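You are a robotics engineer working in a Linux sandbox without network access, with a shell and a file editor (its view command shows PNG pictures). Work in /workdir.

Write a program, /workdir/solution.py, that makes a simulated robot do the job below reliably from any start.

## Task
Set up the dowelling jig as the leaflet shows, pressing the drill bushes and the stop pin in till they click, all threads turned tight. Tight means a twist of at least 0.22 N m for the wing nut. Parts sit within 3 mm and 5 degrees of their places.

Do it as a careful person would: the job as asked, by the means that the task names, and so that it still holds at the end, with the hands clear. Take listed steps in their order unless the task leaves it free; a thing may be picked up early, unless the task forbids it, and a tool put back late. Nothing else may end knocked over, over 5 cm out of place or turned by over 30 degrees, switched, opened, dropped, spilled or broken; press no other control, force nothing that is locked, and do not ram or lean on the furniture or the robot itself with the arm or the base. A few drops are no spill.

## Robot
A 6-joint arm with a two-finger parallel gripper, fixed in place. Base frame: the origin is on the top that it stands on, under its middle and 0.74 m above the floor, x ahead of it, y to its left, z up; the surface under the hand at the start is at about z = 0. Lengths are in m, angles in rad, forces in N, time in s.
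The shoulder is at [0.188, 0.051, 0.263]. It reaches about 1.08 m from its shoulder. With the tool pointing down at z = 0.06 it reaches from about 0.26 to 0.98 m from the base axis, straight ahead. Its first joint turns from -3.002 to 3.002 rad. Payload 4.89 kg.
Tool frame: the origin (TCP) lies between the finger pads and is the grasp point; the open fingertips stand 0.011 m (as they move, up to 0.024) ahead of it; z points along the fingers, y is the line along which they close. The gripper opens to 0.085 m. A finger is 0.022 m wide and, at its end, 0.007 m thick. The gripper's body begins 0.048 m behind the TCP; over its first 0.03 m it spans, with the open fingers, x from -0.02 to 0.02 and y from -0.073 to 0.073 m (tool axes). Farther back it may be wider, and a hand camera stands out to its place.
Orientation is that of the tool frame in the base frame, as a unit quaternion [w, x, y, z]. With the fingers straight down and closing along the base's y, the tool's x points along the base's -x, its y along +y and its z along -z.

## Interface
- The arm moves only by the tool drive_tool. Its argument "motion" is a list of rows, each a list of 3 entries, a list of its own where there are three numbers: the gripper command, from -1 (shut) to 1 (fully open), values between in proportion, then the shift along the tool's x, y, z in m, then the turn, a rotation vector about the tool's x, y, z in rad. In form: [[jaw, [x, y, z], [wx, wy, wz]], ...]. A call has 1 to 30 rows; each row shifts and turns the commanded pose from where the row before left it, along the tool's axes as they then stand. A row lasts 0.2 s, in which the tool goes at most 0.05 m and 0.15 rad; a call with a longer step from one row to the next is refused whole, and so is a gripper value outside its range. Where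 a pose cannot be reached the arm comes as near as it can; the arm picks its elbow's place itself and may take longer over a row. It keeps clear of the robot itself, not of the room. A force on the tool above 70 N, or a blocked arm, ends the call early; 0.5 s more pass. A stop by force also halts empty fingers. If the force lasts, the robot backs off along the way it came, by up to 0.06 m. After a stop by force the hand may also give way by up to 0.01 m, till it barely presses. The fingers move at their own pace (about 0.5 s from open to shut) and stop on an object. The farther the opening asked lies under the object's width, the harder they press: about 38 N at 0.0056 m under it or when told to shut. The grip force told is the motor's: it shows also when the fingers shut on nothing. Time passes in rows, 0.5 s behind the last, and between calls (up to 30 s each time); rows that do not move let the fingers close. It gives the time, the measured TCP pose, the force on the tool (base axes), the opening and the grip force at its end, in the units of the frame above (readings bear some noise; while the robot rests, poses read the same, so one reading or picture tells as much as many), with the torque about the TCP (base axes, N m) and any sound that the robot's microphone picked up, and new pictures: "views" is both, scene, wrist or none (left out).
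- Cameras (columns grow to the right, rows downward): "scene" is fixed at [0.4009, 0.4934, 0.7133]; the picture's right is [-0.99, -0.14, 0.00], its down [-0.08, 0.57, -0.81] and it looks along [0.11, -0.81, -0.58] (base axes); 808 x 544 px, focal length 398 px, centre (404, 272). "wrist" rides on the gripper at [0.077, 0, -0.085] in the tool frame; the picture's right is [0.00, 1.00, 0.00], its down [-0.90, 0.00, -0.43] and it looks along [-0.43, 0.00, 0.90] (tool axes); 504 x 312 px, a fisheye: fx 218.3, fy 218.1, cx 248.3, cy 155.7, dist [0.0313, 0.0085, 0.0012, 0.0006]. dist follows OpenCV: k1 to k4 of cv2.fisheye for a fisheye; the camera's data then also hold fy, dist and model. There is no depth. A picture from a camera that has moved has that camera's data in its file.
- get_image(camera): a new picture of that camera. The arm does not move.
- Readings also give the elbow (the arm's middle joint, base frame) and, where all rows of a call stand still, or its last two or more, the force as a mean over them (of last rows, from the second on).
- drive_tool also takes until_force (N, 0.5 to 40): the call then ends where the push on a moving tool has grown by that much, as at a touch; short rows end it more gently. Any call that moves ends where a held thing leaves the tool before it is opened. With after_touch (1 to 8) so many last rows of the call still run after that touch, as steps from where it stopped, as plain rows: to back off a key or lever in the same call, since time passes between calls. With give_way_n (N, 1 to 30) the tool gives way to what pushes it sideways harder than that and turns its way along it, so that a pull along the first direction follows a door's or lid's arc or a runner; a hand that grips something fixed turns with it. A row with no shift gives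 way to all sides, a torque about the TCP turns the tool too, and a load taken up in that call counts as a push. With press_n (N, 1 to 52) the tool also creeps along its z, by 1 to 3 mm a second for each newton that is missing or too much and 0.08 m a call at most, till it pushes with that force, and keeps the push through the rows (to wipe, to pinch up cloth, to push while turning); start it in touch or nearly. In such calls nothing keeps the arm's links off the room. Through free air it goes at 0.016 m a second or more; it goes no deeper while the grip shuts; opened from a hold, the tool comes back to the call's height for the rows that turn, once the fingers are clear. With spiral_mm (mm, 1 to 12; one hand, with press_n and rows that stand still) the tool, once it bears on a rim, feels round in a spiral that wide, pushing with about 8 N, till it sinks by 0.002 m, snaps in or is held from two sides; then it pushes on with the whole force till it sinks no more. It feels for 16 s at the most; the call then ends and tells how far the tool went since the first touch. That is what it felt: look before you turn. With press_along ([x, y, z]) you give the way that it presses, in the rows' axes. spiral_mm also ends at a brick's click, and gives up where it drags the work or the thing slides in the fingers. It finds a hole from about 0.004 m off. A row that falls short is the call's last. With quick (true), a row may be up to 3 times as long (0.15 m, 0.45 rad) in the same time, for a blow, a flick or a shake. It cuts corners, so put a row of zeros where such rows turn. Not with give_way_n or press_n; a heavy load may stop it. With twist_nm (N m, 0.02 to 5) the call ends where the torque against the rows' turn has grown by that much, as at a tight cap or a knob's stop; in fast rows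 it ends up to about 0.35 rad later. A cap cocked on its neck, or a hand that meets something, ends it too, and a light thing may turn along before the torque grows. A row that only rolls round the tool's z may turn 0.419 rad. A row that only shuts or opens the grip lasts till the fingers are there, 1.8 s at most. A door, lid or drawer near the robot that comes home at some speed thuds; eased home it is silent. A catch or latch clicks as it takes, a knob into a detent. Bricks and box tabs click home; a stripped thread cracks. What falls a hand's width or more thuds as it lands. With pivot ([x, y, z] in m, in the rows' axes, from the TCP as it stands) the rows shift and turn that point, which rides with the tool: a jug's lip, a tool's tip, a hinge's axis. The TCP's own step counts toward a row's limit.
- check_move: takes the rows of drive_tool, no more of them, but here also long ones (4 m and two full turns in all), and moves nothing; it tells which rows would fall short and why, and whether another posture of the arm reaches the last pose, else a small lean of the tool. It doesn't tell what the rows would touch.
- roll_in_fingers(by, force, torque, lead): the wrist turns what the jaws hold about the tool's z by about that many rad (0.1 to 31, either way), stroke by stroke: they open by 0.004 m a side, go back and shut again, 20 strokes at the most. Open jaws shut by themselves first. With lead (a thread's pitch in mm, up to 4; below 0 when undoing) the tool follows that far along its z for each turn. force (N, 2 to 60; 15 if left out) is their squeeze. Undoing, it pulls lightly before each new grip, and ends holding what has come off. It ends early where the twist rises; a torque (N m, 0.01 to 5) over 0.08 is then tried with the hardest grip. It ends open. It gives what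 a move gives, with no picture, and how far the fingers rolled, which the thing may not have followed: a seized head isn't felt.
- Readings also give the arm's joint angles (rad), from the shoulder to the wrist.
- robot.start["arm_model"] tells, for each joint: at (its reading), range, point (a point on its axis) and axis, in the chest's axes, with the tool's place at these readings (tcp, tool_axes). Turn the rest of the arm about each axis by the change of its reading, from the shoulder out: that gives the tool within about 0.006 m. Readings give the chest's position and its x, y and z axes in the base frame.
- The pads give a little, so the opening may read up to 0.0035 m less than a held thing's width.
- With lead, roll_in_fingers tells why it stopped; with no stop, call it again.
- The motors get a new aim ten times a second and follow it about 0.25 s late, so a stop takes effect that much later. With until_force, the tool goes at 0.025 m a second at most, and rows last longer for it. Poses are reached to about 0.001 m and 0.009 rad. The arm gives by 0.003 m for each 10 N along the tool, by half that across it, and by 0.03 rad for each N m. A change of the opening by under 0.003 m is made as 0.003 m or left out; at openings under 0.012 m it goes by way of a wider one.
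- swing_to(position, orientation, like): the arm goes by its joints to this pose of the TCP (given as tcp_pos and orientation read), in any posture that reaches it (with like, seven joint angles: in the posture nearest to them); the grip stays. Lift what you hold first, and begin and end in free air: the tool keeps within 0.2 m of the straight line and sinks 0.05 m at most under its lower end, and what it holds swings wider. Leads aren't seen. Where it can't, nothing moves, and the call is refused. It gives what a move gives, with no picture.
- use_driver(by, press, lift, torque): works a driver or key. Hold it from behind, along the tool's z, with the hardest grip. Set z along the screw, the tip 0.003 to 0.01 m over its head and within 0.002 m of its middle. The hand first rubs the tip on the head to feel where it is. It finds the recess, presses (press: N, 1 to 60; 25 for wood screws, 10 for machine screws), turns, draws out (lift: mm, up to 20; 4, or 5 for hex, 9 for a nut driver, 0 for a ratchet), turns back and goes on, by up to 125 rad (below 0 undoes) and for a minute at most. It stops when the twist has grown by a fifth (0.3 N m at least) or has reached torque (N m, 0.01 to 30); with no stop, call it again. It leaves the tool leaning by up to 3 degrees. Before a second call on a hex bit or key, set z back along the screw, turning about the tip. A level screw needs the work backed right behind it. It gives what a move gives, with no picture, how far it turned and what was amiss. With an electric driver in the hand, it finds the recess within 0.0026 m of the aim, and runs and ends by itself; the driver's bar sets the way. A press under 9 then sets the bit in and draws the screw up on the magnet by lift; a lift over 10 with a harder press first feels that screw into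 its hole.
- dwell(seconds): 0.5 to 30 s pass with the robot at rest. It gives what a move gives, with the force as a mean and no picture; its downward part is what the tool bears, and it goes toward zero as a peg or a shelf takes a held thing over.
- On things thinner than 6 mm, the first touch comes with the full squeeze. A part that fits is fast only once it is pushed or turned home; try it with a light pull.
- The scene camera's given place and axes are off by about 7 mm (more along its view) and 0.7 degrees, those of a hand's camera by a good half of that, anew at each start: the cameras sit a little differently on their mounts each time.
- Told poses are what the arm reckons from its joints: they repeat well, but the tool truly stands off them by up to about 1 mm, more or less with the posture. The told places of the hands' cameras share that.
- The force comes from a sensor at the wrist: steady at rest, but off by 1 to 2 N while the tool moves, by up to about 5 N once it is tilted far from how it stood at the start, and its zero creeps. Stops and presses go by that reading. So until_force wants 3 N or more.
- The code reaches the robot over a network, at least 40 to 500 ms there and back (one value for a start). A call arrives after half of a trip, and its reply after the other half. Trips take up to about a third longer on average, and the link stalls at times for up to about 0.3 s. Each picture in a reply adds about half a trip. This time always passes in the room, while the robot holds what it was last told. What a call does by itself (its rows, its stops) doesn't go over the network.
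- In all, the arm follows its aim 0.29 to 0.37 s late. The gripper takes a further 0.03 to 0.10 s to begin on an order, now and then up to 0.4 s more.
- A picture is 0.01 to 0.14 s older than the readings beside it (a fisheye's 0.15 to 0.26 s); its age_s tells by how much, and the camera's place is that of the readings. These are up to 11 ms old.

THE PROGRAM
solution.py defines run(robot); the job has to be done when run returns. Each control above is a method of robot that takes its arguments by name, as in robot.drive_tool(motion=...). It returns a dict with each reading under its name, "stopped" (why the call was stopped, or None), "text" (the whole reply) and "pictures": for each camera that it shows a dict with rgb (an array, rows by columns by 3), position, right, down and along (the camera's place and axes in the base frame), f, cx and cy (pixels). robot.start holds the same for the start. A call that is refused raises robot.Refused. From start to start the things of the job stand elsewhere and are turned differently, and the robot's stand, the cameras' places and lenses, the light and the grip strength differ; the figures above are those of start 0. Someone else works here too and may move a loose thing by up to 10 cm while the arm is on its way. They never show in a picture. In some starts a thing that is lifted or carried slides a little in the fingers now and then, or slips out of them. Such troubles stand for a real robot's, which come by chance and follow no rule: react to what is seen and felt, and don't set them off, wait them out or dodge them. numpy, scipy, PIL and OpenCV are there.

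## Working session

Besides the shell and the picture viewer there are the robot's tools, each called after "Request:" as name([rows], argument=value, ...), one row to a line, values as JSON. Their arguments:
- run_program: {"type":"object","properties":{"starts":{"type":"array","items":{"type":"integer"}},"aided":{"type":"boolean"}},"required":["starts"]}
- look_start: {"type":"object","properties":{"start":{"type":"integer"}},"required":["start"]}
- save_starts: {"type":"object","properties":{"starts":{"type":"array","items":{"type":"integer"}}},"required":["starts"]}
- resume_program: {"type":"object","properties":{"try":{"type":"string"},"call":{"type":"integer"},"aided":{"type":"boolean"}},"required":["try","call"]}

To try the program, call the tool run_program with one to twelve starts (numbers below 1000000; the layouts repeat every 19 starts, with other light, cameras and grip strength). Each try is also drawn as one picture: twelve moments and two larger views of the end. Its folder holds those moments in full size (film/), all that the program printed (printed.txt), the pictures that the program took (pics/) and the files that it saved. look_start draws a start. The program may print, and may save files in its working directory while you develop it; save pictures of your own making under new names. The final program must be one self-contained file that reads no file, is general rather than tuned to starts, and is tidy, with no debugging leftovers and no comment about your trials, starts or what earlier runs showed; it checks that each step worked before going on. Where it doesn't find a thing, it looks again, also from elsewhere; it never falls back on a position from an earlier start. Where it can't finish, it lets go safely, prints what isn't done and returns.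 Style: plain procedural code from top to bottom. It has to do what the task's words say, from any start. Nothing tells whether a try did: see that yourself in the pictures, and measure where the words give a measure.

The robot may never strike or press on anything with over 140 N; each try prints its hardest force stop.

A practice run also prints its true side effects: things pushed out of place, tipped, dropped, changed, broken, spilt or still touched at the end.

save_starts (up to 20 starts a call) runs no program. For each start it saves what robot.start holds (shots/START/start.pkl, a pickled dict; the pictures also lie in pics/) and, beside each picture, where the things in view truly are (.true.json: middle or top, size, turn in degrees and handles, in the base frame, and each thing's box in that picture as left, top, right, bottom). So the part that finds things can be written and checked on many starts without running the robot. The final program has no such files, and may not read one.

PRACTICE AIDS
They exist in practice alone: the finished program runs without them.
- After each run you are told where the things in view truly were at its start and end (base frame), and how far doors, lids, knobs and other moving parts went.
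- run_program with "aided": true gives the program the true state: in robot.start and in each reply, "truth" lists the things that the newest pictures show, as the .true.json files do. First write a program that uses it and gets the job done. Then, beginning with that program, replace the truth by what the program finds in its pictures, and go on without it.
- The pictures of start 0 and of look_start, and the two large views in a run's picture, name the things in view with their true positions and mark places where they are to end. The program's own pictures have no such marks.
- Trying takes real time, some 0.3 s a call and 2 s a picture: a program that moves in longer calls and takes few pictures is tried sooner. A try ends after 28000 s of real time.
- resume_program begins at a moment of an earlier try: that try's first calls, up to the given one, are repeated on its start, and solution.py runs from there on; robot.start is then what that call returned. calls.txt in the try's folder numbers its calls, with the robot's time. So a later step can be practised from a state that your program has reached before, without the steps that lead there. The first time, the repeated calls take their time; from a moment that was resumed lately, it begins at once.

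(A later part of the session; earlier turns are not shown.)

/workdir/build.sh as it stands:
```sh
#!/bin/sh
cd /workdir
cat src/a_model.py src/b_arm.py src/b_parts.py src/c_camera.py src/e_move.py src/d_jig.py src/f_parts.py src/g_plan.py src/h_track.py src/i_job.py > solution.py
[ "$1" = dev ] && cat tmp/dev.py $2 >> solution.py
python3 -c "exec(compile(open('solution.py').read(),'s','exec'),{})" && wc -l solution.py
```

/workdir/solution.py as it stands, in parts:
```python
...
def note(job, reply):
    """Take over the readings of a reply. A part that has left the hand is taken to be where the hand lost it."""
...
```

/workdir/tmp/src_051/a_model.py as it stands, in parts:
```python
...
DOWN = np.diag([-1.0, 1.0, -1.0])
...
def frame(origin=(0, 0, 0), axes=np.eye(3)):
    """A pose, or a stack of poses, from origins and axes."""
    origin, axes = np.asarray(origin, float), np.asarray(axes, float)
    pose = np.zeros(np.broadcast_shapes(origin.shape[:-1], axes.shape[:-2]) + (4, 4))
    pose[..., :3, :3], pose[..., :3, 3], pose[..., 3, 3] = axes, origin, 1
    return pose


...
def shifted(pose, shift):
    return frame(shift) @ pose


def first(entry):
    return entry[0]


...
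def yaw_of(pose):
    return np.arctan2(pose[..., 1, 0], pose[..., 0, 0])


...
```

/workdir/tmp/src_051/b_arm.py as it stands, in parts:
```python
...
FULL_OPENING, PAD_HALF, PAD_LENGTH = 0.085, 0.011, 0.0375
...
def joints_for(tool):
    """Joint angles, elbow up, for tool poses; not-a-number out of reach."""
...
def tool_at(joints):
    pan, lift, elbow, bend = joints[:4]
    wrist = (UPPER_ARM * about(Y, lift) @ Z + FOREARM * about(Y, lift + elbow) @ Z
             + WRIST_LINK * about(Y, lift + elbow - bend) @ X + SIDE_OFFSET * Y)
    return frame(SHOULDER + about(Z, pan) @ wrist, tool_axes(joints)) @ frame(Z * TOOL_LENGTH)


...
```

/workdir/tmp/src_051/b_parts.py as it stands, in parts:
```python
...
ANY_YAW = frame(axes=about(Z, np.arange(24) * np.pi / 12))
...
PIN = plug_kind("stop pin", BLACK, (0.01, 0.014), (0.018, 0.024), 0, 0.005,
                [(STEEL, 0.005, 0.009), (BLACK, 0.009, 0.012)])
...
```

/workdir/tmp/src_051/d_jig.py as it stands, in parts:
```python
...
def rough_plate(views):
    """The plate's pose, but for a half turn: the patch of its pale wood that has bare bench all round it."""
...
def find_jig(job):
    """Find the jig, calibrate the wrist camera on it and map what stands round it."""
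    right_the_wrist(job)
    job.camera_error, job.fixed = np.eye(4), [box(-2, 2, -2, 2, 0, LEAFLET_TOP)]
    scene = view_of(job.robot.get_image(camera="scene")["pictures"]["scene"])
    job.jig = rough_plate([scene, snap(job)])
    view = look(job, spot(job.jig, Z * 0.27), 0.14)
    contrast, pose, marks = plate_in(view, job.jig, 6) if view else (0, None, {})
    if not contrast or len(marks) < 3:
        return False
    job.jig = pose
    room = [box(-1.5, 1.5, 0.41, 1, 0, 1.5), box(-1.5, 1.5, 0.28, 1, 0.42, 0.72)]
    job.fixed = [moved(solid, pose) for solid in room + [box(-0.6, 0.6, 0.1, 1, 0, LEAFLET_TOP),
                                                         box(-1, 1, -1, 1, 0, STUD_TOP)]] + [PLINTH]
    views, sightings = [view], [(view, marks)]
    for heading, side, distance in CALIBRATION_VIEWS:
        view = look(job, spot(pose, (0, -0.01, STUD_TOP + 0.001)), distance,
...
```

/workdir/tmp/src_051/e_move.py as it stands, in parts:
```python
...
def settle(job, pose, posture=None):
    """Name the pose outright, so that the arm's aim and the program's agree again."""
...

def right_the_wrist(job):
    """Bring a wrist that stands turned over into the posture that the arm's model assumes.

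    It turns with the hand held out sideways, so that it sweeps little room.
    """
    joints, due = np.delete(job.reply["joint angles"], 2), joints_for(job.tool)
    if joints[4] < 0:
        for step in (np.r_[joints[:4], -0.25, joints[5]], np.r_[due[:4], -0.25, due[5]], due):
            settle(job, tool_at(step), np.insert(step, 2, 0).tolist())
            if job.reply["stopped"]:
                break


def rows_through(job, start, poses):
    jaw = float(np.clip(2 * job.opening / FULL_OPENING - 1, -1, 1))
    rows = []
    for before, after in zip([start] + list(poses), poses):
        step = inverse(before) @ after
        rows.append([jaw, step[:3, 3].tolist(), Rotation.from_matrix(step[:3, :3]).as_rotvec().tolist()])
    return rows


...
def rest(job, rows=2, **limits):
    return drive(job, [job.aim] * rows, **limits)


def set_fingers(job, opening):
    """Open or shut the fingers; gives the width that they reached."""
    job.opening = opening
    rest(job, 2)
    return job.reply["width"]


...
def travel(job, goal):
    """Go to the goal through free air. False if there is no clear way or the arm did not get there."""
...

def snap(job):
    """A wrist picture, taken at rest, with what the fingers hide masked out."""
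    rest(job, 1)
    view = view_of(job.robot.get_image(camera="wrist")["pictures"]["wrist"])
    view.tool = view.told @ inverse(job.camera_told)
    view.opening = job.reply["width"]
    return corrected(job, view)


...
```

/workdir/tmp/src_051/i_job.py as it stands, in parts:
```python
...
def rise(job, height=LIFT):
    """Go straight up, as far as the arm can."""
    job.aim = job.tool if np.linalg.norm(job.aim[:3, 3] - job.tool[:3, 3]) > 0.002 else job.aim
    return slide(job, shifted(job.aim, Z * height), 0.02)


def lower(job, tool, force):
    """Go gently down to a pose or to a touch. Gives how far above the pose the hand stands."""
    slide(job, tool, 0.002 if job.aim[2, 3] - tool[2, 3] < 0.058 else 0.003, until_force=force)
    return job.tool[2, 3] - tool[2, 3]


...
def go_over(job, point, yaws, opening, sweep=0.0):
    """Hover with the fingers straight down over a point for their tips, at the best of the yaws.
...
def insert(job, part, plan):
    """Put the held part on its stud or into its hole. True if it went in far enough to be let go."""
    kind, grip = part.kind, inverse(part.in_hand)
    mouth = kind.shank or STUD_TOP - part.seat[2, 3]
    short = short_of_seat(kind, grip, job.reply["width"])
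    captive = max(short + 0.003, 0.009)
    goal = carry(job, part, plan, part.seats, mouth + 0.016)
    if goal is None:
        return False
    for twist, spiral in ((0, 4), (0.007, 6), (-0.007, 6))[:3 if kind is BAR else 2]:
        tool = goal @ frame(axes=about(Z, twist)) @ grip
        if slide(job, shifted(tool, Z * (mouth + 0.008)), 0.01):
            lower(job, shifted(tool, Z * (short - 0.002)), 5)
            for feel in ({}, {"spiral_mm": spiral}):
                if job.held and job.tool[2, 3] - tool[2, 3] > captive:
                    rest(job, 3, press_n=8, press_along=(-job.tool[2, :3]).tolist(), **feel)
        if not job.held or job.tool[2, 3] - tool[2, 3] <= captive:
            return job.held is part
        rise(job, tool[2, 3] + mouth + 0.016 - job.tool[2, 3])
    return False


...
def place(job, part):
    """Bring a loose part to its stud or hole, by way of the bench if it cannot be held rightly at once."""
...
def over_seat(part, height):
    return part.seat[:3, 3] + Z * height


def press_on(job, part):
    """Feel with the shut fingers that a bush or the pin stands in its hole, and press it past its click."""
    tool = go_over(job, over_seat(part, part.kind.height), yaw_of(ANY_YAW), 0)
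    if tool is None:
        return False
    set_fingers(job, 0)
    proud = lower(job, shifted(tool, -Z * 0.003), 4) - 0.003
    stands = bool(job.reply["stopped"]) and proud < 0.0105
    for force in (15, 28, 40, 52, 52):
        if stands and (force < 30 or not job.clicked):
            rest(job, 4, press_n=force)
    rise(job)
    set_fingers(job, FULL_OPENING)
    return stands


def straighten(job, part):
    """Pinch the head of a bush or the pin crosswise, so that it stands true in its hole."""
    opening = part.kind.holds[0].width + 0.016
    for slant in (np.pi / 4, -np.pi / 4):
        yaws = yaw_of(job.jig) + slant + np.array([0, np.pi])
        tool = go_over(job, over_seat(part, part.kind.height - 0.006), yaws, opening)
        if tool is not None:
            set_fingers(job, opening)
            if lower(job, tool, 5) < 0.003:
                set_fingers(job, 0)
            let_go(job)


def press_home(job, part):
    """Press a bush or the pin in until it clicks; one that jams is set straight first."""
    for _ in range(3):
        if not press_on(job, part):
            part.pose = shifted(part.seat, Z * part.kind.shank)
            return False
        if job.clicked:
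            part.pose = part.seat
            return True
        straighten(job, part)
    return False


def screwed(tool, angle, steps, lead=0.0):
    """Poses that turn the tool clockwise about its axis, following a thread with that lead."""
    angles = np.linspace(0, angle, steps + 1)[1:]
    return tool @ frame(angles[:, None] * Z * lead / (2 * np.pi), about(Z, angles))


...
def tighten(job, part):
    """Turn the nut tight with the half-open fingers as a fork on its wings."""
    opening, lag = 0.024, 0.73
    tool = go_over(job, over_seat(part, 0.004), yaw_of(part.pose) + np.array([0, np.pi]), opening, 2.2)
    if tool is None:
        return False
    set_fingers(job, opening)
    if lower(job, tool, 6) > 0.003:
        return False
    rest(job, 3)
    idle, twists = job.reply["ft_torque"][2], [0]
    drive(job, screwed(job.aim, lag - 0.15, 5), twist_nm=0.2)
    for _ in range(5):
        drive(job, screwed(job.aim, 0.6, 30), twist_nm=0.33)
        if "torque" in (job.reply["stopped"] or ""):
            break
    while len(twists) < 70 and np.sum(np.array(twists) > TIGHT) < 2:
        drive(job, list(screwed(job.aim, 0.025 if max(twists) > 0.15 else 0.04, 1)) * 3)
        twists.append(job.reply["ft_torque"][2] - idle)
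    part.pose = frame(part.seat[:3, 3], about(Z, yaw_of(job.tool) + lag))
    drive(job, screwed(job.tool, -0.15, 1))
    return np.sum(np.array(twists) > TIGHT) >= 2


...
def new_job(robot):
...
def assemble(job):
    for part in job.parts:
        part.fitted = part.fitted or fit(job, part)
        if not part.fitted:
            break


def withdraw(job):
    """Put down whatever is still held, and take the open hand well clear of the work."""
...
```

```bash
cd /workdir && python3 - <<'EOF'
p='src/e_move.py'; s=open(p).read()
a=s.index('def right_the_wrist'); b=s.index('def rows_through')
s=s[:a]+s[b:]
s=s.replace('''def snap(job):''','''def right_the_wrist(job):
    """Bring a wrist that stands turned over into the posture that the arm's model assumes.

    It turns high over the jig, with the hand held out sideways, so that it sweeps little room.
    """
    travel(job, frame(np.r_[job.jig[:2, 3], job.aim[2, 3]], job.aim[:3, :3]))
    joints, due = np.delete(job.reply["joint angles"], 2), joints_for(job.tool)
    for step in (np.r_[joints[:4], -0.25, joints[5]], np.r_[due[:4], -0.25, due[5]], due):
        if not job.reply["stopped"]:
            settle(job, tool_at(step), np.insert(step, 2, 0).tolist())


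def snap(job):''')
open(p,'w').write(s)
p='src/d_jig.py'; s=open(p).read()
s=s.replace("    right_the_wrist(job)\n","")
s=s.replace('''    job.jig = rough_plate([scene, snap(job)])
''','''    job.jig = rough_plate([scene, snap(job)])
    if job.reply["joint angles"][5] < 0:
        right_the_wrist(job)
''')
open(p,'w').write(s)

p='src/i_job.py'; s=open(p).read()
a=s.index('def press_on'); b=s.index('def straighten')
s=s[:a]+'''def press_on(job, part):
    """Feel with the shut fingers for a bush or the pin in its hole, and press one that is well in past its click.

    False if it does not stand there. A bush that feels far too high may be lying on its side; the pin cannot be.
    """
    tool = go_over(job, over_seat(part, part.kind.height), yaw_of(ANY_YAW), 0)
    if tool is None:
        return False
    set_fingers(job, 0)
    proud = lower(job, shifted(tool, -Z * 0.003), 4) - 0.003
    felt, well_in = bool(job.reply["stopped"]), proud < 0.0105
    job.clicked &= proud < 0.003
    for force in (15, 28, 40, 52, 52):
        if felt and well_in and (force < 30 or not job.clicked):
            rest(job, 4, press_n=force)
    rise(job)
    set_fingers(job, FULL_OPENING)
    return felt and (well_in or part.kind is PIN)


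'''+s[b:]
a=s.index('def press_home'); b=s.index('def screwed')
s=s[:a]+'''def press_home(job, part):
    """Press a bush or the pin in until it clicks; one that leans or jams is set straight first."""
    for _ in range(3):
        if not press_on(job, part):
            break
        if job.clicked:
            part.pose = part.seat
            return True
        straighten(job, part)
    part.pose = shifted(part.seat, Z * part.kind.shank)
    return False


'''+s[b:]
s=s.replace('''    for _ in range(3):
        if not place(job, part):''','''    for _ in range(5):
        if not place(job, part):''')
s=s.replace("if job.held and job.tool[2, 3] - tool[2, 3] > captive:","if job.held and job.tool[2, 3] - tool[2, 3] > captive - 0.0015:")
open(p,'w').write(s)
EOF
for k in "wing nut" "riser" "guide bar" "bush"; do echo $k; grep -h "insert .*$k True" runs/04[15]_*/log.txt runs/051*/log.txt | sed -E "s/.*J\[([^]]*)\].*/\1/" | awk '{printf "%d\n", $3+0.5}' | sort -n | uniq -c | tr '\n' ';'; echo; done; cat mkres.py
```

```text
wing nut
      2 82;     57 83;     10 84;      1 85;
riser
      1 28;      4 29;     61 30;      1 31;      1 35;      1 37;
guide bar
     33 53;      1 54;      1 55;
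bush
      3 61;      7 62;     12 63;     11 64;      3 66;      4 67;     20 68;     17 69;     20 70;      3 71;      1 72;      1 74;
import sys,pickle,base64,subprocess
R={}; extra=''
for a in sys.argv[1:]:
    if a.endswith('.py'): extra=open(a).read(); continue
    run,call=a.split('@'); call=int(call)
    d=pickle.load(open(f'/workdir/runs/{run}/job.pkl','rb')); st=d.pop('states',{})
    ks=[k for k in st if k<=call]; d['state']=st[max(ks)] if ks else None; d['call']=call
    t=[float(l.split()[1]) for l in open(f'/workdir/runs/{run}/calls.txt') if l.split()[0]==str(call)][0]
    R[t]=d; print(run,t,'states at',sorted(st))
open('/workdir/tmp/res.py','w').write("import base64 as _b\nRESUME = _pk.loads(_b.b64decode(%r))\n"%base64.b64encode(pickle.dumps(R))+extra)
subprocess.run(['./build.sh','dev','tmp/res.py'])
```

```bash
cd /workdir && python3 - <<'EOF'
p='src/i_job.py'; s=open(p).read()
s=s.replace("> captive - 0.0015:","> deep:")
s=s.replace('''    captive = max(short + 0.003, 0.009)
''','''    captive = max(short + 0.003, 0.009)
    deep = 0.0075 if kind is PIN else captive
''')
open(p,'w').write(s)
EOF
cat > tmp/x4.py <<'EOF'
def _MAIN(job):
    p = job.parts[-1]; p.pose = shifted(p.seat, Z * .009); p.in_hand = np.eye(4)
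    assemble(job); withdraw(job); print([p.kind.name for p in job.parts if not p.fitted])
EOF
sed -n 590,604p runs/051_start11407/calls.txt; python3 mkres.py 051_start11407@597 tmp/x4.py
```

```text
590 1103.1 s swing_to
591 1103.2 s check_move
592 1104.2 s drive_tool
593 1106.7 s drive_tool
594 1108.1 s drive_tool
595 1109.7 s drive_tool
596 1111.3 s drive_tool
597 1113.2 s drive_tool
598 1113.3 s check_move
599 1115.7 s drive_tool
600 1116.8 s swing_to
601 1118.6 s drive_tool
602 1122.6 s drive_tool
603 1124.2 s drive_tool
604 1126.0 s drive_tool
1786 solution.py
051_start11407 1113.2 states at [80, 114, 147, 182, 217, 329, 437, 479, 521, 564, 604, 830, 960]
```

Request:
resume_program(try="051_start11407", call=597, aided=true)

```text
start 11407: the program ran to its end; ended at 1684 s after 317 calls; force stops 0; side effects: none; picture: runs/052_start11407/film.png
truly, at the start (base frame, m): jig riser middle [0.478, 0.055, 0.012], turned -63.0 degrees; jig riser middle [0.297, -0.084, 0.012], turned 52.0 degrees; guide bar middle [0.515, -0.185, 0.011], turned -176.0 degrees; red drill bush middle [0.719, -0.229, 0.012], turned -66.0 degrees; yellow drill bush middle [0.792, 0.046, 0.013], turned -149.0 degrees; blue drill bush middle [0.874, 0.042, 0.016], turned -55.0 degrees; stop pin middle [0.941, -0.194, 0.009], turned 27.0 degrees; wing nut middle [0.411, 0.055, 0.009], turned -147.0 degrees; wing nut middle [0.368, -0.308, 0.009], turned 113.0 degrees; jig leaflet middle [0.5, 0.229, 0.133], turned 7.0 degrees
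truly, at the end (base frame, m): jig riser middle [0.49, -0.048, 0.03], turned -77.0 degrees; jig riser middle [0.711, -0.048, 0.03], turned 90.0 degrees; guide bar middle [0.6, -0.048, 0.053], turned 0.0 degrees; red drill bush middle [0.552, -0.048, 0.06], turned -75.0 degrees; yellow drill bush middle [0.6, -0.048, 0.06], turned -45.0 degrees; blue drill bush middle [0.648, -0.049, 0.06], turned -71.0 degrees; stop pin middle [0.54, -0.105, 0.023], turned -34.0 degrees; wing nut middle [0.49, -0.048, 0.075], turned -176.0 degrees; wing nut middle [0.71, -0.048, 0.075], turned 110.0 degrees; jig leaflet middle [0.5, 0.229, 0.133], turned 7.0 degrees
[]
real 1131 s
```

```bash
cd /workdir && sed -E "s/stopped in row [0-9]+: the force on the tool changed by as much as was asked//" runs/052_start11407/log.txt | cut -c1-220
```

```text
 598  1114s  > fit stop pin
 603  1120s     . {'until_force': 4} z 76.8 F [-0.8, -1.3, 1.2] Tz 0.0 w 0.0 q 0.56 
 605  1128s    press_on stop pin True J[-60. -33.  32.] tilt 0 | err [-0.3  1.2 -3. ] true tilt 2 
 624  1164s    straighten stop pin None J[-60. -33.  32.] tilt 0 | err [-0.3 -0.8 -3. ] true tilt 1 
 629  1168s     . {'until_force': 4} z 77.1 F [-1.1, -1.7, 0.5] Tz 0.02 w 0.0 q 0.55 
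 631  1175s    press_on stop pin True J[-60. -33.  32.] tilt 0 | err [-0.3 -0.8 -3. ] true tilt 1 
 650  1211s    straighten stop pin None J[-60. -33.  32.] tilt 0 | err [ 0.7 -1.8 -3. ] true tilt 4 
 655  1215s     . {'until_force': 4} z 77.0 F [-0.7, -2.0, 0.4] Tz 0.0 w 0.0 q 0.55 
 657  1222s    press_on stop pin True J[-60. -33.  32.] tilt 0 | err [ 0.7 -1.8 -3. ] true tilt 6 
 676  1258s    straighten stop pin None J[-60. -33.  32.] tilt 0 | err [-0.3 -0.8 -3. ] true tilt 1 
 676  1258s   press_home stop pin False J[-60. -33.  37.] tilt 0 | err [-0.3 -0.8  2. ] true tilt 1 
 691  1282s    inspect stop pin 0.26 n3 J[-56.3 -33.   32.8] tilt 11 | err [ 3.4 -0.8 -2.2] true tilt 1
 706  1302s    candidates stop pin 4  
 721  1354s    inspect stop pin 0.30 n3 J[-63.3 -31.7  32.8] tilt 16 | err [-3.6  0.5 -2.2] true tilt 1
 726  1366s    inspect stop pin 0.00 n0 no pose
 731  1372s    inspect stop pin 0.00 n0 no pose
 771  1414s    candidates stop pin 2  
 786  1474s    inspect stop pin 0.25 n3 J[-59.3 -33.2  23. ] tilt 0 | err [  0.4  -1.  -12. ] true tilt 1
 801  1509s    inspect stop pin 0.00 n0 no pose
 876  1597s    candidates stop pin 0  
 876  1597s   plan_grasp stop pin direct True hold 0 tilt 16/0 open 12  
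 889  1645s   pick stop pin True J[-63.6 -31.5  90.8] tilt 15 | err [-0.9  0.7 -4.2] true tilt 16 sc 0.32
 894  1648s    carried True J[-60.3 -33.   52.8] tilt 0 | err [ 0.4  1.2 -4.2] true tilt 4
 896  1649s    . {'until_force': 5} z 57.0 F [-0.1, 0.9, -0.2] Tz 0.02 w 17.6 q 1.08 
 897  1652s    . {'press_n': 8} z 57.5 F [-1.7, 4.3, 8.9] Tz 0.01 w 17.6 q 1.08 
 898  1653s    . {'press_n': 8, 'spiral_mm': 4} z 50.9 F [-0.5, -0.2, 1.9] Tz 0.03 w 17.6 q 1.09 stopped in row 3: it sank and bears again, or is held from two sides the tool went since the first touch: [0.0001, 0.0018, 
 898  1660s   insert stop pin True J[-59.8 -31.4  24.8] tilt 2 | err [-0.2  0.8 -4.2] true tilt 5 
 906  1670s     . {'until_force': 4} z 72.9 F [-0.3, -0.8, 1.3] Tz 0.03 w 0.0 q 0.56 
 907  1674s     . {'press_n': 15} z 71.7 F [-1.4, -2.3, 14.2] Tz 0.03 w 0.0 q 0.56 
 908  1676s     . {'press_n': 28} z 66.6 F [-5.3, -4.0, 19.0] Tz 0.02 w 0.0 q 0.56  heard: snap
 910  1680s    press_on stop pin True J[-59.8 -31.4  24.8] tilt 2 | err [-0.2  1.8  1.8] true tilt 2 
 910  1680s   press_home stop pin True J[-60. -33.  23.] tilt 0 | err [-0.3  0.2  0. ] true tilt 2 
 910  1680s  fit stop pin True J[-60. -33.  23.] tilt 0 | err [-0.3  0.2  0. ] true tilt 2 
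```

```bash
cd /workdir && python3 - <<'EOF'
p='src/i_job.py'; s=open(p).read()
a=s.index('def press_on'); b=s.index('def straighten')
s=s[:a]+'''def press_on(job, part):
    """Feel with the shut fingers for a bush or the pin in its hole, and press one that is well in past its click.

    False if it does not stand there. A bush that feels too high may be lying on its side; a lying pin is lower.
    """
    well_in = 0.0105
    tool = go_over(job, over_seat(part, part.kind.height), yaw_of(ANY_YAW), 0)
    if tool is None:
        return False
    set_fingers(job, 0)
    proud = lower(job, shifted(tool, -Z * 0.003), 4) - 0.003
    stands = bool(job.reply["stopped"]) and (proud < well_in or part.kind is PIN)
    job.clicked &= proud < 0.003
    for force in (15, 28, 40, 52, 52) if stands else ():
        if force < 30 or not job.clicked:
            rest(job, 4, press_n=force)
        if job.tool[2, 3] - tool[2, 3] > well_in:
            break
    rise(job)
    set_fingers(job, FULL_OPENING)
    return stands


'''+s[b:]
open(p,'w').write(s)
EOF
python3 mkres.py 051_start11407@597 tmp/x4.py
```

```text
1789 solution.py
051_start11407 1113.2 states at [80, 114, 147, 182, 217, 329, 437, 479, 521, 564, 604, 830, 960]
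```

Request:
resume_program(try="051_start11407", call=597, aided=true)

```text
start 11407: the program ran to its end; ended at 1136 s after 15 calls; force stops 0; side effects: none; picture: runs/053_start11407/film.png
truly, at the start (base frame, m): jig riser middle [0.478, 0.055, 0.012], turned -63.0 degrees; jig riser middle [0.297, -0.084, 0.012], turned 52.0 degrees; guide bar middle [0.515, -0.185, 0.011], turned -176.0 degrees; red drill bush middle [0.719, -0.229, 0.012], turned -66.0 degrees; yellow drill bush middle [0.792, 0.046, 0.013], turned -149.0 degrees; blue drill bush middle [0.874, 0.042, 0.016], turned -55.0 degrees; stop pin middle [0.941, -0.194, 0.009], turned 27.0 degrees; wing nut middle [0.411, 0.055, 0.009], turned -147.0 degrees; wing nut middle [0.368, -0.308, 0.009], turned 113.0 degrees; jig leaflet middle [0.5, 0.229, 0.133], turned 7.0 degrees
truly, at the end (base frame, m): jig riser middle [0.49, -0.048, 0.03], turned -77.0 degrees; jig riser middle [0.711, -0.048, 0.03], turned 90.0 degrees; guide bar middle [0.6, -0.048, 0.053], turned 0.0 degrees; red drill bush middle [0.552, -0.048, 0.06], turned -75.0 degrees; yellow drill bush middle [0.6, -0.048, 0.06], turned -45.0 degrees; blue drill bush middle [0.648, -0.049, 0.06], turned -71.0 degrees; stop pin middle [0.54, -0.105, 0.023], turned -30.0 degrees; wing nut middle [0.49, -0.048, 0.075], turned -176.0 degrees; wing nut middle [0.71, -0.048, 0.075], turned 110.0 degrees; jig leaflet middle [0.5, 0.229, 0.133], turned 7.0 degrees
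[]
real 14 s
```

```bash
cd /workdir && sed -E "s/stopped in row [0-9]+: the force on the tool changed by as much as was asked//" $(ls -d runs/05*_start11407 | tail -1)/log.txt | cut -c1-220
```

```text
 598  1114s  > fit stop pin
 603  1120s     . {'until_force': 4} z 76.9 F [-0.9, -1.5, 1.2] Tz 0.01 w 0.0 q 0.56 
 604  1124s     . {'press_n': 15} z 73.2 F [-1.0, -0.1, 7.1] Tz 0.01 w 0.0 q 0.56 
 605  1126s     . {'press_n': 28} z 70.0 F [-2.4, 1.0, 16.7] Tz 0.0 w 0.0 q 0.56 
 606  1128s     . {'press_n': 40} z 66.5 F [-8.5, 5.8, 38.2] Tz 0.0 w 0.0 q 0.56  heard: snap
 608  1133s    press_on stop pin True J[-60. -33.  32.] tilt 0 | err [-0.3  0.2  9. ] true tilt 1 
 608  1133s   press_home stop pin True J[-60. -33.  23.] tilt 0 | err [-0.3  0.2  0. ] true tilt 1 
 608  1133s  fit stop pin True J[-60. -33.  23.] tilt 0 | err [-0.3  0.2  0. ] true tilt 1 
```

```bash
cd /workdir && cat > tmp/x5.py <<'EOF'
def _run(robot):
    job = new_job(robot)
    print(job.reply["joint angles"])
    for i in range(3):
        ok = find_jig(job); print(ok, job.reply["joint angles"], job.jig[:2, 3].round(4), np.degrees(yaw_of(job.jig)).round(1))
        if ok: break
EOF
./build.sh dev tmp/x5.py
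```

```text
1790 solution.py
```

Request:
run_program(starts=[9517,190264,190340,190139,190101,131], aided=true)

```text
start 9517: the program ran to its end; ended at 167 s after 323 calls; force stops 0; side effects: none; picture: runs/054_start9517/film.png
truly, at the start (base frame, m): jig riser middle [0.394, -0.754, 0.012], turned 169.0 degrees; jig riser middle [0.426, -0.812, 0.012], turned 90.0 degrees; guide bar middle [0.353, -0.503, 0.011], turned -44.0 degrees; red drill bush middle [-0.057, -0.407, 0.012], turned 59.0 degrees; yellow drill bush middle [0.342, -0.348, 0.013], turned 49.0 degrees; blue drill bush middle [0.095, -0.233, 0.016], turned -153.0 degrees; stop pin middle [0.127, -0.592, 0.009], turned 104.0 degrees; wing nut middle [0.352, -0.421, 0.009], turned -69.0 degrees; wing nut middle [0.488, -0.464, 0.009], turned 159.0 degrees
truly, at the end (base frame, m): jig riser middle [0.394, -0.754, 0.012], turned 169.0 degrees; jig riser middle [0.426, -0.812, 0.012], turned 90.0 degrees; guide bar middle [0.353, -0.503, 0.011], turned -44.0 degrees; red drill bush middle [-0.057, -0.407, 0.012], turned 59.0 degrees; yellow drill bush middle [0.342, -0.348, 0.013], turned 49.0 degrees; blue drill bush middle [0.095, -0.233, 0.016], turned -153.0 degrees; stop pin middle [0.127, -0.592, 0.009], turned 104.0 degrees; wing nut middle [0.352, -0.421, 0.009], turned -69.0 degrees; wing nut middle [0.488, -0.464, 0.009], turned 159.0 degrees; jig leaflet middle [0.153, -0.859, 0.133], turned 123.0 degrees
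[-2.053, 0.731, 0.0, 0.522, 4.393, -1.571, 1.089]
False [-1.176, 1.075, 0.0, 0.738, 4.763, -1.984, 0.916] [ 0.26 -0.59] 135.0
True [-1.173, 0.564, 0.0, 1.585, 1.963, 1.983, -2.224] [ 0.26 -0.58] 135.2
real 116 s

start 190264: the program ran to its end; ended at 47 s after 39 calls; force stops 0; side effects: none; picture: runs/054_start190264/film.png
truly, at the start (base frame, m): jig riser middle [0.394, -0.754, 0.012], turned 169.0 degrees; jig riser middle [0.426, -0.812, 0.012], turned 90.0 degrees; guide bar middle [0.353, -0.503, 0.011], turned -44.0 degrees; red drill bush middle [-0.057, -0.407, 0.012], turned 59.0 degrees; yellow drill bush middle [0.342, -0.348, 0.013], turned 49.0 degrees; blue drill bush middle [0.095, -0.233, 0.016], turned -153.0 degrees; stop pin middle [0.127, -0.592, 0.009], turned 104.0 degrees; wing nut middle [0.352, -0.421, 0.009], turned -69.0 degrees; wing nut middle [0.488, -0.464, 0.009], turned 159.0 degrees; jig leaflet middle [0.153, -0.859, 0.133], turned 123.0 degrees
truly, at the end (base frame, m): jig riser middle [0.394, -0.754, 0.012], turned 169.0 degrees; jig riser middle [0.426, -0.812, 0.012], turned 90.0 degrees; guide bar middle [0.353, -0.503, 0.011], turned -44.0 degrees; red drill bush middle [-0.057, -0.407, 0.012], turned 59.0 degrees; yellow drill bush middle [0.342, -0.348, 0.013], turned 49.0 degrees; blue drill bush middle [0.095, -0.233, 0.016], turned -153.0 degrees; stop pin middle [0.127, -0.592, 0.009], turned 104.0 degrees; wing nut middle [0.352, -0.421, 0.009], turned -69.0 degrees; jig leaflet middle [0.153, -0.859, 0.133], turned 123.0 degrees
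[-1.958, 0.155, 0.0, 1.616, 1.772, 1.571, -1.96]
True [-1.162, 0.56, 0.0, 1.59, 1.96, 1.984, -2.21] [ 0.26 -0.59] 135.0
real 36 s

start 190340: the program ran to its end; ended at 47 s after 39 calls; force stops 0; side effects: none; picture: runs/054_start190340/film.png
truly, at the start (base frame, m): jig riser middle [0.394, -0.754, 0.012], turned 169.0 degrees; jig riser middle [0.426, -0.812, 0.012], turned 90.0 degrees; guide bar middle [0.353, -0.503, 0.011], turned -44.0 degrees; red drill bush middle [-0.057, -0.407, 0.012], turned 59.0 degrees; yellow drill bush middle [0.342, -0.348, 0.013], turned 49.0 degrees; blue drill bush middle [0.095, -0.233, 0.016], turned -153.0 degrees; stop pin middle [0.127, -0.592, 0.009], turned 104.0 degrees; wing nut middle [0.352, -0.421, 0.009], turned -69.0 degrees; wing nut middle [0.488, -0.464, 0.009], turned 159.0 degrees; jig leaflet middle [0.153, -0.859, 0.133], turned 123.0 degrees
truly, at the end (base frame, m): jig riser middle [0.394, -0.754, 0.012], turned 169.0 degrees; jig riser middle [0.426, -0.812, 0.012], turned 90.0 degrees; guide bar middle [0.353, -0.503, 0.011], turned -44.0 degrees; red drill bush middle [-0.057, -0.407, 0.012], turned 59.0 degrees; yellow drill bush middle [0.342, -0.348, 0.013], turned 49.0 degrees; blue drill bush middle [0.095, -0.233, 0.016], turned -153.0 degrees; stop pin middle [0.127, -0.592, 0.009], turned 104.0 degrees; wing nut middle [0.352, -0.421, 0.009], turned -69.0 degrees; wing nut middle [0.488, -0.464, 0.009], turned 159.0 degrees; jig leaflet middle [0.153, -0.859, 0.133], turned 123.0 degrees
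[-1.909, 0.387, 0.0, 1.478, 1.866, 1.569, -1.908]
True [-1.173, 0.574, 0.0, 1.567, 1.957, 1.984, -2.225] [ 0.26 -0.58] 135.1
real 34 s

start 190139: the program ran to its end; ended at 49 s after 39 calls; force stops 0; side effects: none; picture: runs/054_start190139/film.png
truly, at the start (base frame, m): jig riser middle [0.192, -0.83, 0.012], turned 175.0 degrees; jig riser middle [0.131, -0.836, 0.012], turned -64.0 degrees; guide bar middle [0.29, -0.6, 0.011], turned -90.0 degrees; red drill bush middle [0.219, -0.218, 0.012], turned 68.0 degrees; yellow drill bush middle [0.252, -0.581, 0.013], turned -89.0 degrees; blue drill bush middle [0.38, -0.538, 0.016], turned -62.0 degrees; stop pin middle [0.299, -0.314, 0.009], turned -60.0 degrees; wing nut middle [0.152, -0.924, 0.009], turned -29.0 degrees; wing nut middle [0.301, -0.799, 0.009], turned 176.0 degrees; layout dye tin middle [-0.198, -0.778, 0.568], turned 92.0 degrees; jig leaflet middle [-0.115, -0.549, 0.133], turned 96.0 degrees
truly, at the end (base frame, m): jig riser middle [0.192, -0.83, 0.012], turned 175.0 degrees; jig riser middle [0.131, -0.836, 0.012], turned -64.0 degrees; guide bar middle [0.29, -0.6, 0.011], turned -90.0 degrees; red drill bush middle [0.219, -0.218, 0.012], turned 68.0 degrees; yellow drill bush middle [0.252, -0.581, 0.013], turned -89.0 degrees; blue drill bush middle [0.38, -0.538, 0.016], turned -62.0 degrees; stop pin middle [0.299, -0.314, 0.009], turned -60.0 degrees; wing nut middle [0.152, -0.924, 0.009], turned -29.0 degrees; wing nut middle [0.301, -0.799, 0.009], turned 176.0 degrees; jig leaflet middle [-0.115, -0.549, 0.133], turned 96.0 degrees
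[-1.92, 0.267, 0.0, 1.435, 1.702, 1.571, -1.918]
True [-1.347, 0.794, 0.0, 1.169, 1.524, 1.899, -1.311] [ 0.17 -0.6 ] 89.9
real 35 s

start 190101: the program ran to its end; ended at 54 s after 39 calls; force stops 0; side effects: none; picture: runs/054_start190101/film.png
truly, at the start (base frame, m): jig riser middle [0.192, -0.83, 0.012], turned 175.0 degrees; jig riser middle [0.131, -0.836, 0.012], turned -64.0 degrees; guide bar middle [0.29, -0.6, 0.011], turned -90.0 degrees; red drill bush middle [0.219, -0.218, 0.012], turned 68.0 degrees; yellow drill bush middle [0.252, -0.581, 0.013], turned -89.0 degrees; blue drill bush middle [0.38, -0.538, 0.016], turned -62.0 degrees; stop pin middle [0.299, -0.314, 0.009], turned -60.0 degrees; wing nut middle [0.152, -0.924, 0.009], turned -29.0 degrees; wing nut middle [0.301, -0.799, 0.009], turned 176.0 degrees; jig leaflet middle [-0.115, -0.549, 0.133], turned 96.0 degrees; layout dye tin middle [-0.198, -0.778, 0.568], turned 92.0 degrees
truly, at the end (base frame, m): jig riser middle [0.192, -0.83, 0.012], turned 175.0 degrees; jig riser middle [0.131, -0.836, 0.012], turned -64.0 degrees; guide bar middle [0.29, -0.6, 0.011], turned -90.0 degrees; red drill bush middle [0.219, -0.218, 0.012], turned 68.0 degrees; yellow drill bush middle [0.252, -0.581, 0.013], turned -89.0 degrees; blue drill bush middle [0.38, -0.538, 0.016], turned -62.0 degrees; stop pin middle [0.299, -0.314, 0.009], turned -60.0 degrees; wing nut middle [0.152, -0.924, 0.009], turned -29.0 degrees; wing nut middle [0.301, -0.799, 0.009], turned 176.0 degrees; jig leaflet middle [-0.115, -0.549, 0.133], turned 96.0 degrees
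[-1.827, 0.279, 0.0, 1.614, 1.894, 1.571, -1.827]
True [-1.353, 0.812, 0.0, 1.141, 1.511, 1.904, -1.319] [ 0.17 -0.6 ] 90.1
real 38 s

start 131: the program ran to its end; ended at 46 s after 39 calls; force stops 0; side effects: none; picture: runs/054_start131/film.png
truly, at the start (base frame, m): jig riser middle [0.394, -0.754, 0.012], turned 169.0 degrees; jig riser middle [0.425, -0.812, 0.012], turned 90.0 degrees; guide bar middle [0.353, -0.503, 0.011], turned -44.0 degrees; red drill bush middle [-0.057, -0.407, 0.012], turned 59.0 degrees; yellow drill bush middle [0.342, -0.348, 0.013], turned 49.0 degrees; blue drill bush middle [0.095, -0.234, 0.016], turned -153.0 degrees; stop pin middle [0.126, -0.592, 0.009], turned 104.0 degrees; wing nut middle [0.352, -0.421, 0.009], turned -69.0 degrees; wing nut middle [0.488, -0.464, 0.009], turned 159.0 degrees; jig leaflet middle [0.152, -0.859, 0.133], turned 123.0 degrees
truly, at the end (base frame, m): jig riser middle [0.394, -0.754, 0.012], turned 169.0 degrees; jig riser middle [0.425, -0.812, 0.012], turned 90.0 degrees; guide bar middle [0.353, -0.503, 0.011], turned -44.0 degrees; red drill bush middle [-0.057, -0.407, 0.012], turned 59.0 degrees; yellow drill bush middle [0.342, -0.348, 0.013], turned 49.0 degrees; blue drill bush middle [0.095, -0.234, 0.016], turned -153.0 degrees; stop pin middle [0.126, -0.592, 0.009], turned 104.0 degrees; wing nut middle [0.352, -0.421, 0.009], turned -69.0 degrees; jig leaflet middle [0.152, -0.859, 0.133], turned 123.0 degrees
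[-1.936, 0.148, 0.0, 1.815, 1.963, 1.569, -1.934]
True [-1.164, 0.557, 0.0, 1.6, 1.967, 1.988, -2.217] [ 0.26 -0.59] 134.9
real 35 s
```

```bash
cd /workdir && grep -v CHK runs/054_start9517/log.txt | cut -c1-200; head -5 runs/054_start9517/log.txt | cut -c1-200
```

```text
   7     2s   travel failed [ 276. -596.  460.] [-1.44  0.31  1.17  1.48  1.57 -1.44]
   8     2s   REFUSED swing_to it found no way there; nothing moved
   9     2s   REFUSED swing_to it found no way there; nothing moved
  10     2s   REFUSED swing_to it found no way there; nothing moved
  19    12s   travel failed [ 215.64 -551.16  220.03] [-1.62  0.24  1.95  2.3   1.38  2.06]
  23    12s   travel failed [ 237.15 -530.43  220.03] [-1.54  0.2   2.04  2.43  1.47  2.66]
  27    12s   travel failed [ 240.39 -536.87  222.76] [-1.49  0.22  2.01  2.44  1.57  2.16]
 216    74s   travel failed [ 333.29 -522.32  152.8 ] [-1.1   0.49  1.99  2.73  2.12 -1.67]
 220    74s   travel failed [ 325.46 -513.82  152.39] [-1.1   0.49  1.97  2.62  2.15 -2.22]
 224    74s   travel failed [ 312.24 -501.37  149.59] [-1.14  0.45  2.15  2.99  2.07 -2.29]
 281   100s  find_jig  False  
 284   102s   travel failed [ 268.   -588.    171.64] [-1.28  0.57  1.59  2.02  2.   -2.34]
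 323   167s  find_jig  True  
 323   167s  block [261.52 -28.55] leaflet err [23.36 21.75] yaw 0.5
   4     2s   CHK would fall short: row 6, 7, 8, 9 (row 6: joint 3 at its end (1 is at the shoulder); short by 0.013 m and 0.0 r
   5     2s   CHK would fall short: row 6, 7, 8, 9 (row 6: joint 3 at its end (1 is at the shoulder); short by 0.013 m and 0.0 r
   6     2s   CHK would fall short: row 6, 7, 8, 9 (row 6: joint 3 at its end (1 is at the shoulder); short by 0.013 m and 0.0 r
   7     2s   CHK would fall short: row 6, 7, 8, 9 (row 6: joint 3 at its end (1 is at the shoulder); short by 0.013 m and 0.0 r
   7     2s   travel failed [ 276. -596.  460.] [-1.44  0.31  1.17  1.48  1.57 -1.44]
```

```bash
cd /workdir && ./build.sh && cat >> solution.py <<'EOF'


def run(robot):
    np.set_printoptions(precision=2, suppress=True)
    job = SimpleNamespace(robot=robot, held=None, clicked=False, opening=FULL_OPENING)
    note(job, robot.drive_tool(motion=[[1, [0,0,0],[0,0,0]]])); job.aim = job.tool
    def go(q, label):
        t = job.reply["time"]; settle(job, tool_at(q), np.insert(q, 2, 0).tolist())
        print(label, job.reply["time"] > t, q, job.reply["joint angles"], job.reply["stopped"])
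    now = lambda: np.delete(job.reply["joint angles"], 2)
    q = now(); q[4] = -1.2; go(q, "small swing at start")
    q = now(); q[4] = -1.571; go(q, "back")
    q = now(); q[0] = -1.48; go(q, "pan")
    joints, due = now(), joints_for(job.tool)
    for step in (np.r_[joints[:4], -0.25, joints[5]], np.r_[due[:4], -0.25, due[5]], due): go(step, "step")
EOF
```

```text
1660 solution.py
```

Request:
resume_program(try="045_start9517", call=1, aided=true)

```text
start 9517: the program ran to its end; ended at 14 s after 7 calls; force stops 0; side effects: none; picture: runs/055_start9517/film.png
truly, at the start (base frame, m): jig riser middle [0.394, -0.754, 0.012], turned 169.0 degrees; jig riser middle [0.426, -0.812, 0.012], turned 90.0 degrees; guide bar middle [0.353, -0.503, 0.011], turned -44.0 degrees; red drill bush middle [-0.057, -0.407, 0.012], turned 59.0 degrees; yellow drill bush middle [0.342, -0.348, 0.013], turned 49.0 degrees; blue drill bush middle [0.095, -0.233, 0.016], turned -153.0 degrees; stop pin middle [0.127, -0.592, 0.009], turned 104.0 degrees; wing nut middle [0.352, -0.421, 0.009], turned -69.0 degrees; wing nut middle [0.488, -0.464, 0.009], turned 159.0 degrees
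truly, at the end (base frame, m): jig riser middle [0.394, -0.754, 0.012], turned 169.0 degrees; jig riser middle [0.426, -0.812, 0.012], turned 90.0 degrees; guide bar middle [0.353, -0.503, 0.011], turned -44.0 degrees; red drill bush middle [-0.057, -0.407, 0.012], turned 59.0 degrees; yellow drill bush middle [0.342, -0.348, 0.013], turned 49.0 degrees; blue drill bush middle [0.095, -0.233, 0.016], turned -153.0 degrees; stop pin middle [0.127, -0.592, 0.009], turned 104.0 degrees; wing nut middle [0.352, -0.421, 0.009], turned -69.0 degrees; wing nut middle [0.488, -0.464, 0.009], turned 159.0 degrees
small swing at start False [-2.05  0.73  0.52  4.39 -1.2   1.09] [-2.053, 0.731, 0.0, 0.522, 4.393, -1.571, 1.089] None
back False [-2.05  0.73  0.52  4.39 -1.57  1.09] [-2.053, 0.731, 0.0, 0.522, 4.393, -1.571, 1.089] None
pan True [-1.48  0.73  0.52  4.39 -1.57  1.09] [-1.478, 0.731, 0.0, 0.52, 4.391, -1.571, 1.089] None
step True [-1.48  0.73  0.52  4.39 -0.25  1.09] [-1.478, 0.731, 0.0, 0.52, 4.4, -0.25, 1.101] None
step True [-1.48  0.15  1.37  1.52 -0.25 -2.05] [-1.478, 0.152, 0.0, 1.368, 1.518, -0.25, -2.049] None
step True [-1.48  0.15  1.37  1.52  1.57 -2.05] [-1.478, 0.152, 0.0, 1.37, 1.518, 1.569, -2.051] None
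```

```bash
cd /workdir && python3 - <<'EOF'
p='src/e_move.py'; s=open(p).read()
a=s.index('def right_the_wrist'); b=s.index('def snap')
s=s[:a]+'''def right_the_wrist(job):
    """Bring a wrist that stands turned over into the posture that the arm's model assumes.

    It turns in the open space over the jig, with the hand held out sideways, so that it sweeps little room.
    """
    now, due = np.delete(job.reply["joint angles"], 2), joints_for(job.tool)
    now[0] = due[0] = joints_for(frame(job.jig[:3, 3], DOWN))[0]
    for joints in (now, np.r_[now[:4], -0.25, now[5]], np.r_[due[:4], -0.25, due[5]], due):
        if not job.reply["stopped"]:
            settle(job, tool_at(joints), np.insert(joints, 2, 0).tolist())


'''+s[b:]
open(p,'w').write(s)
EOF
./build.sh dev tmp/x5.py
```

```text
1790 solution.py
```

Request:
run_program(starts=[9517], aided=true)

```text
start 9517: the program ran to its end; ended at 68 s after 43 calls; force stops 0; side effects: none; picture: runs/056_start9517/film.png
truly, at the start (base frame, m): jig riser middle [0.394, -0.754, 0.012], turned 169.0 degrees; jig riser middle [0.426, -0.812, 0.012], turned 90.0 degrees; guide bar middle [0.353, -0.503, 0.011], turned -44.0 degrees; red drill bush middle [-0.057, -0.407, 0.012], turned 59.0 degrees; yellow drill bush middle [0.342, -0.348, 0.013], turned 49.0 degrees; blue drill bush middle [0.095, -0.233, 0.016], turned -153.0 degrees; stop pin middle [0.127, -0.592, 0.009], turned 104.0 degrees; wing nut middle [0.352, -0.421, 0.009], turned -69.0 degrees; wing nut middle [0.488, -0.464, 0.009], turned 159.0 degrees
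truly, at the end (base frame, m): jig riser middle [0.394, -0.754, 0.012], turned 169.0 degrees; jig riser middle [0.426, -0.812, 0.012], turned 90.0 degrees; guide bar middle [0.353, -0.503, 0.011], turned -44.0 degrees; red drill bush middle [-0.057, -0.407, 0.012], turned 59.0 degrees; yellow drill bush middle [0.342, -0.348, 0.013], turned 49.0 degrees; blue drill bush middle [0.095, -0.233, 0.016], turned -153.0 degrees; stop pin middle [0.127, -0.592, 0.009], turned 104.0 degrees; wing nut middle [0.352, -0.421, 0.009], turned -69.0 degrees; wing nut middle [0.488, -0.464, 0.009], turned 159.0 degrees; jig leaflet middle [0.153, -0.859, 0.133], turned 123.0 degrees
[-2.053, 0.731, 0.0, 0.522, 4.393, -1.571, 1.089]
True [-1.175, 0.56, 0.0, 1.592, 1.962, 1.988, -2.227] [ 0.26 -0.58] 135.2
real 42 s
```

```bash
cd /workdir && ./build.sh && python3 tmp/unused.py && grep -n "open(\|pickle\|truth\|print(" solution.py; cp -r src tmp/src_057; md5sum solution.py
```

```text
1660 solution.py
unused top: ['_', '_', '_', '_']
unused attrs []
long []
1651:        print("Nothing is done: the jig was not found.")
1660:        print("Not done: " + ", ".join(missing) + "." if missing else "The jig is set up.")
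830a912d4098efe26a6d99748a35fcb3  solution.py
```

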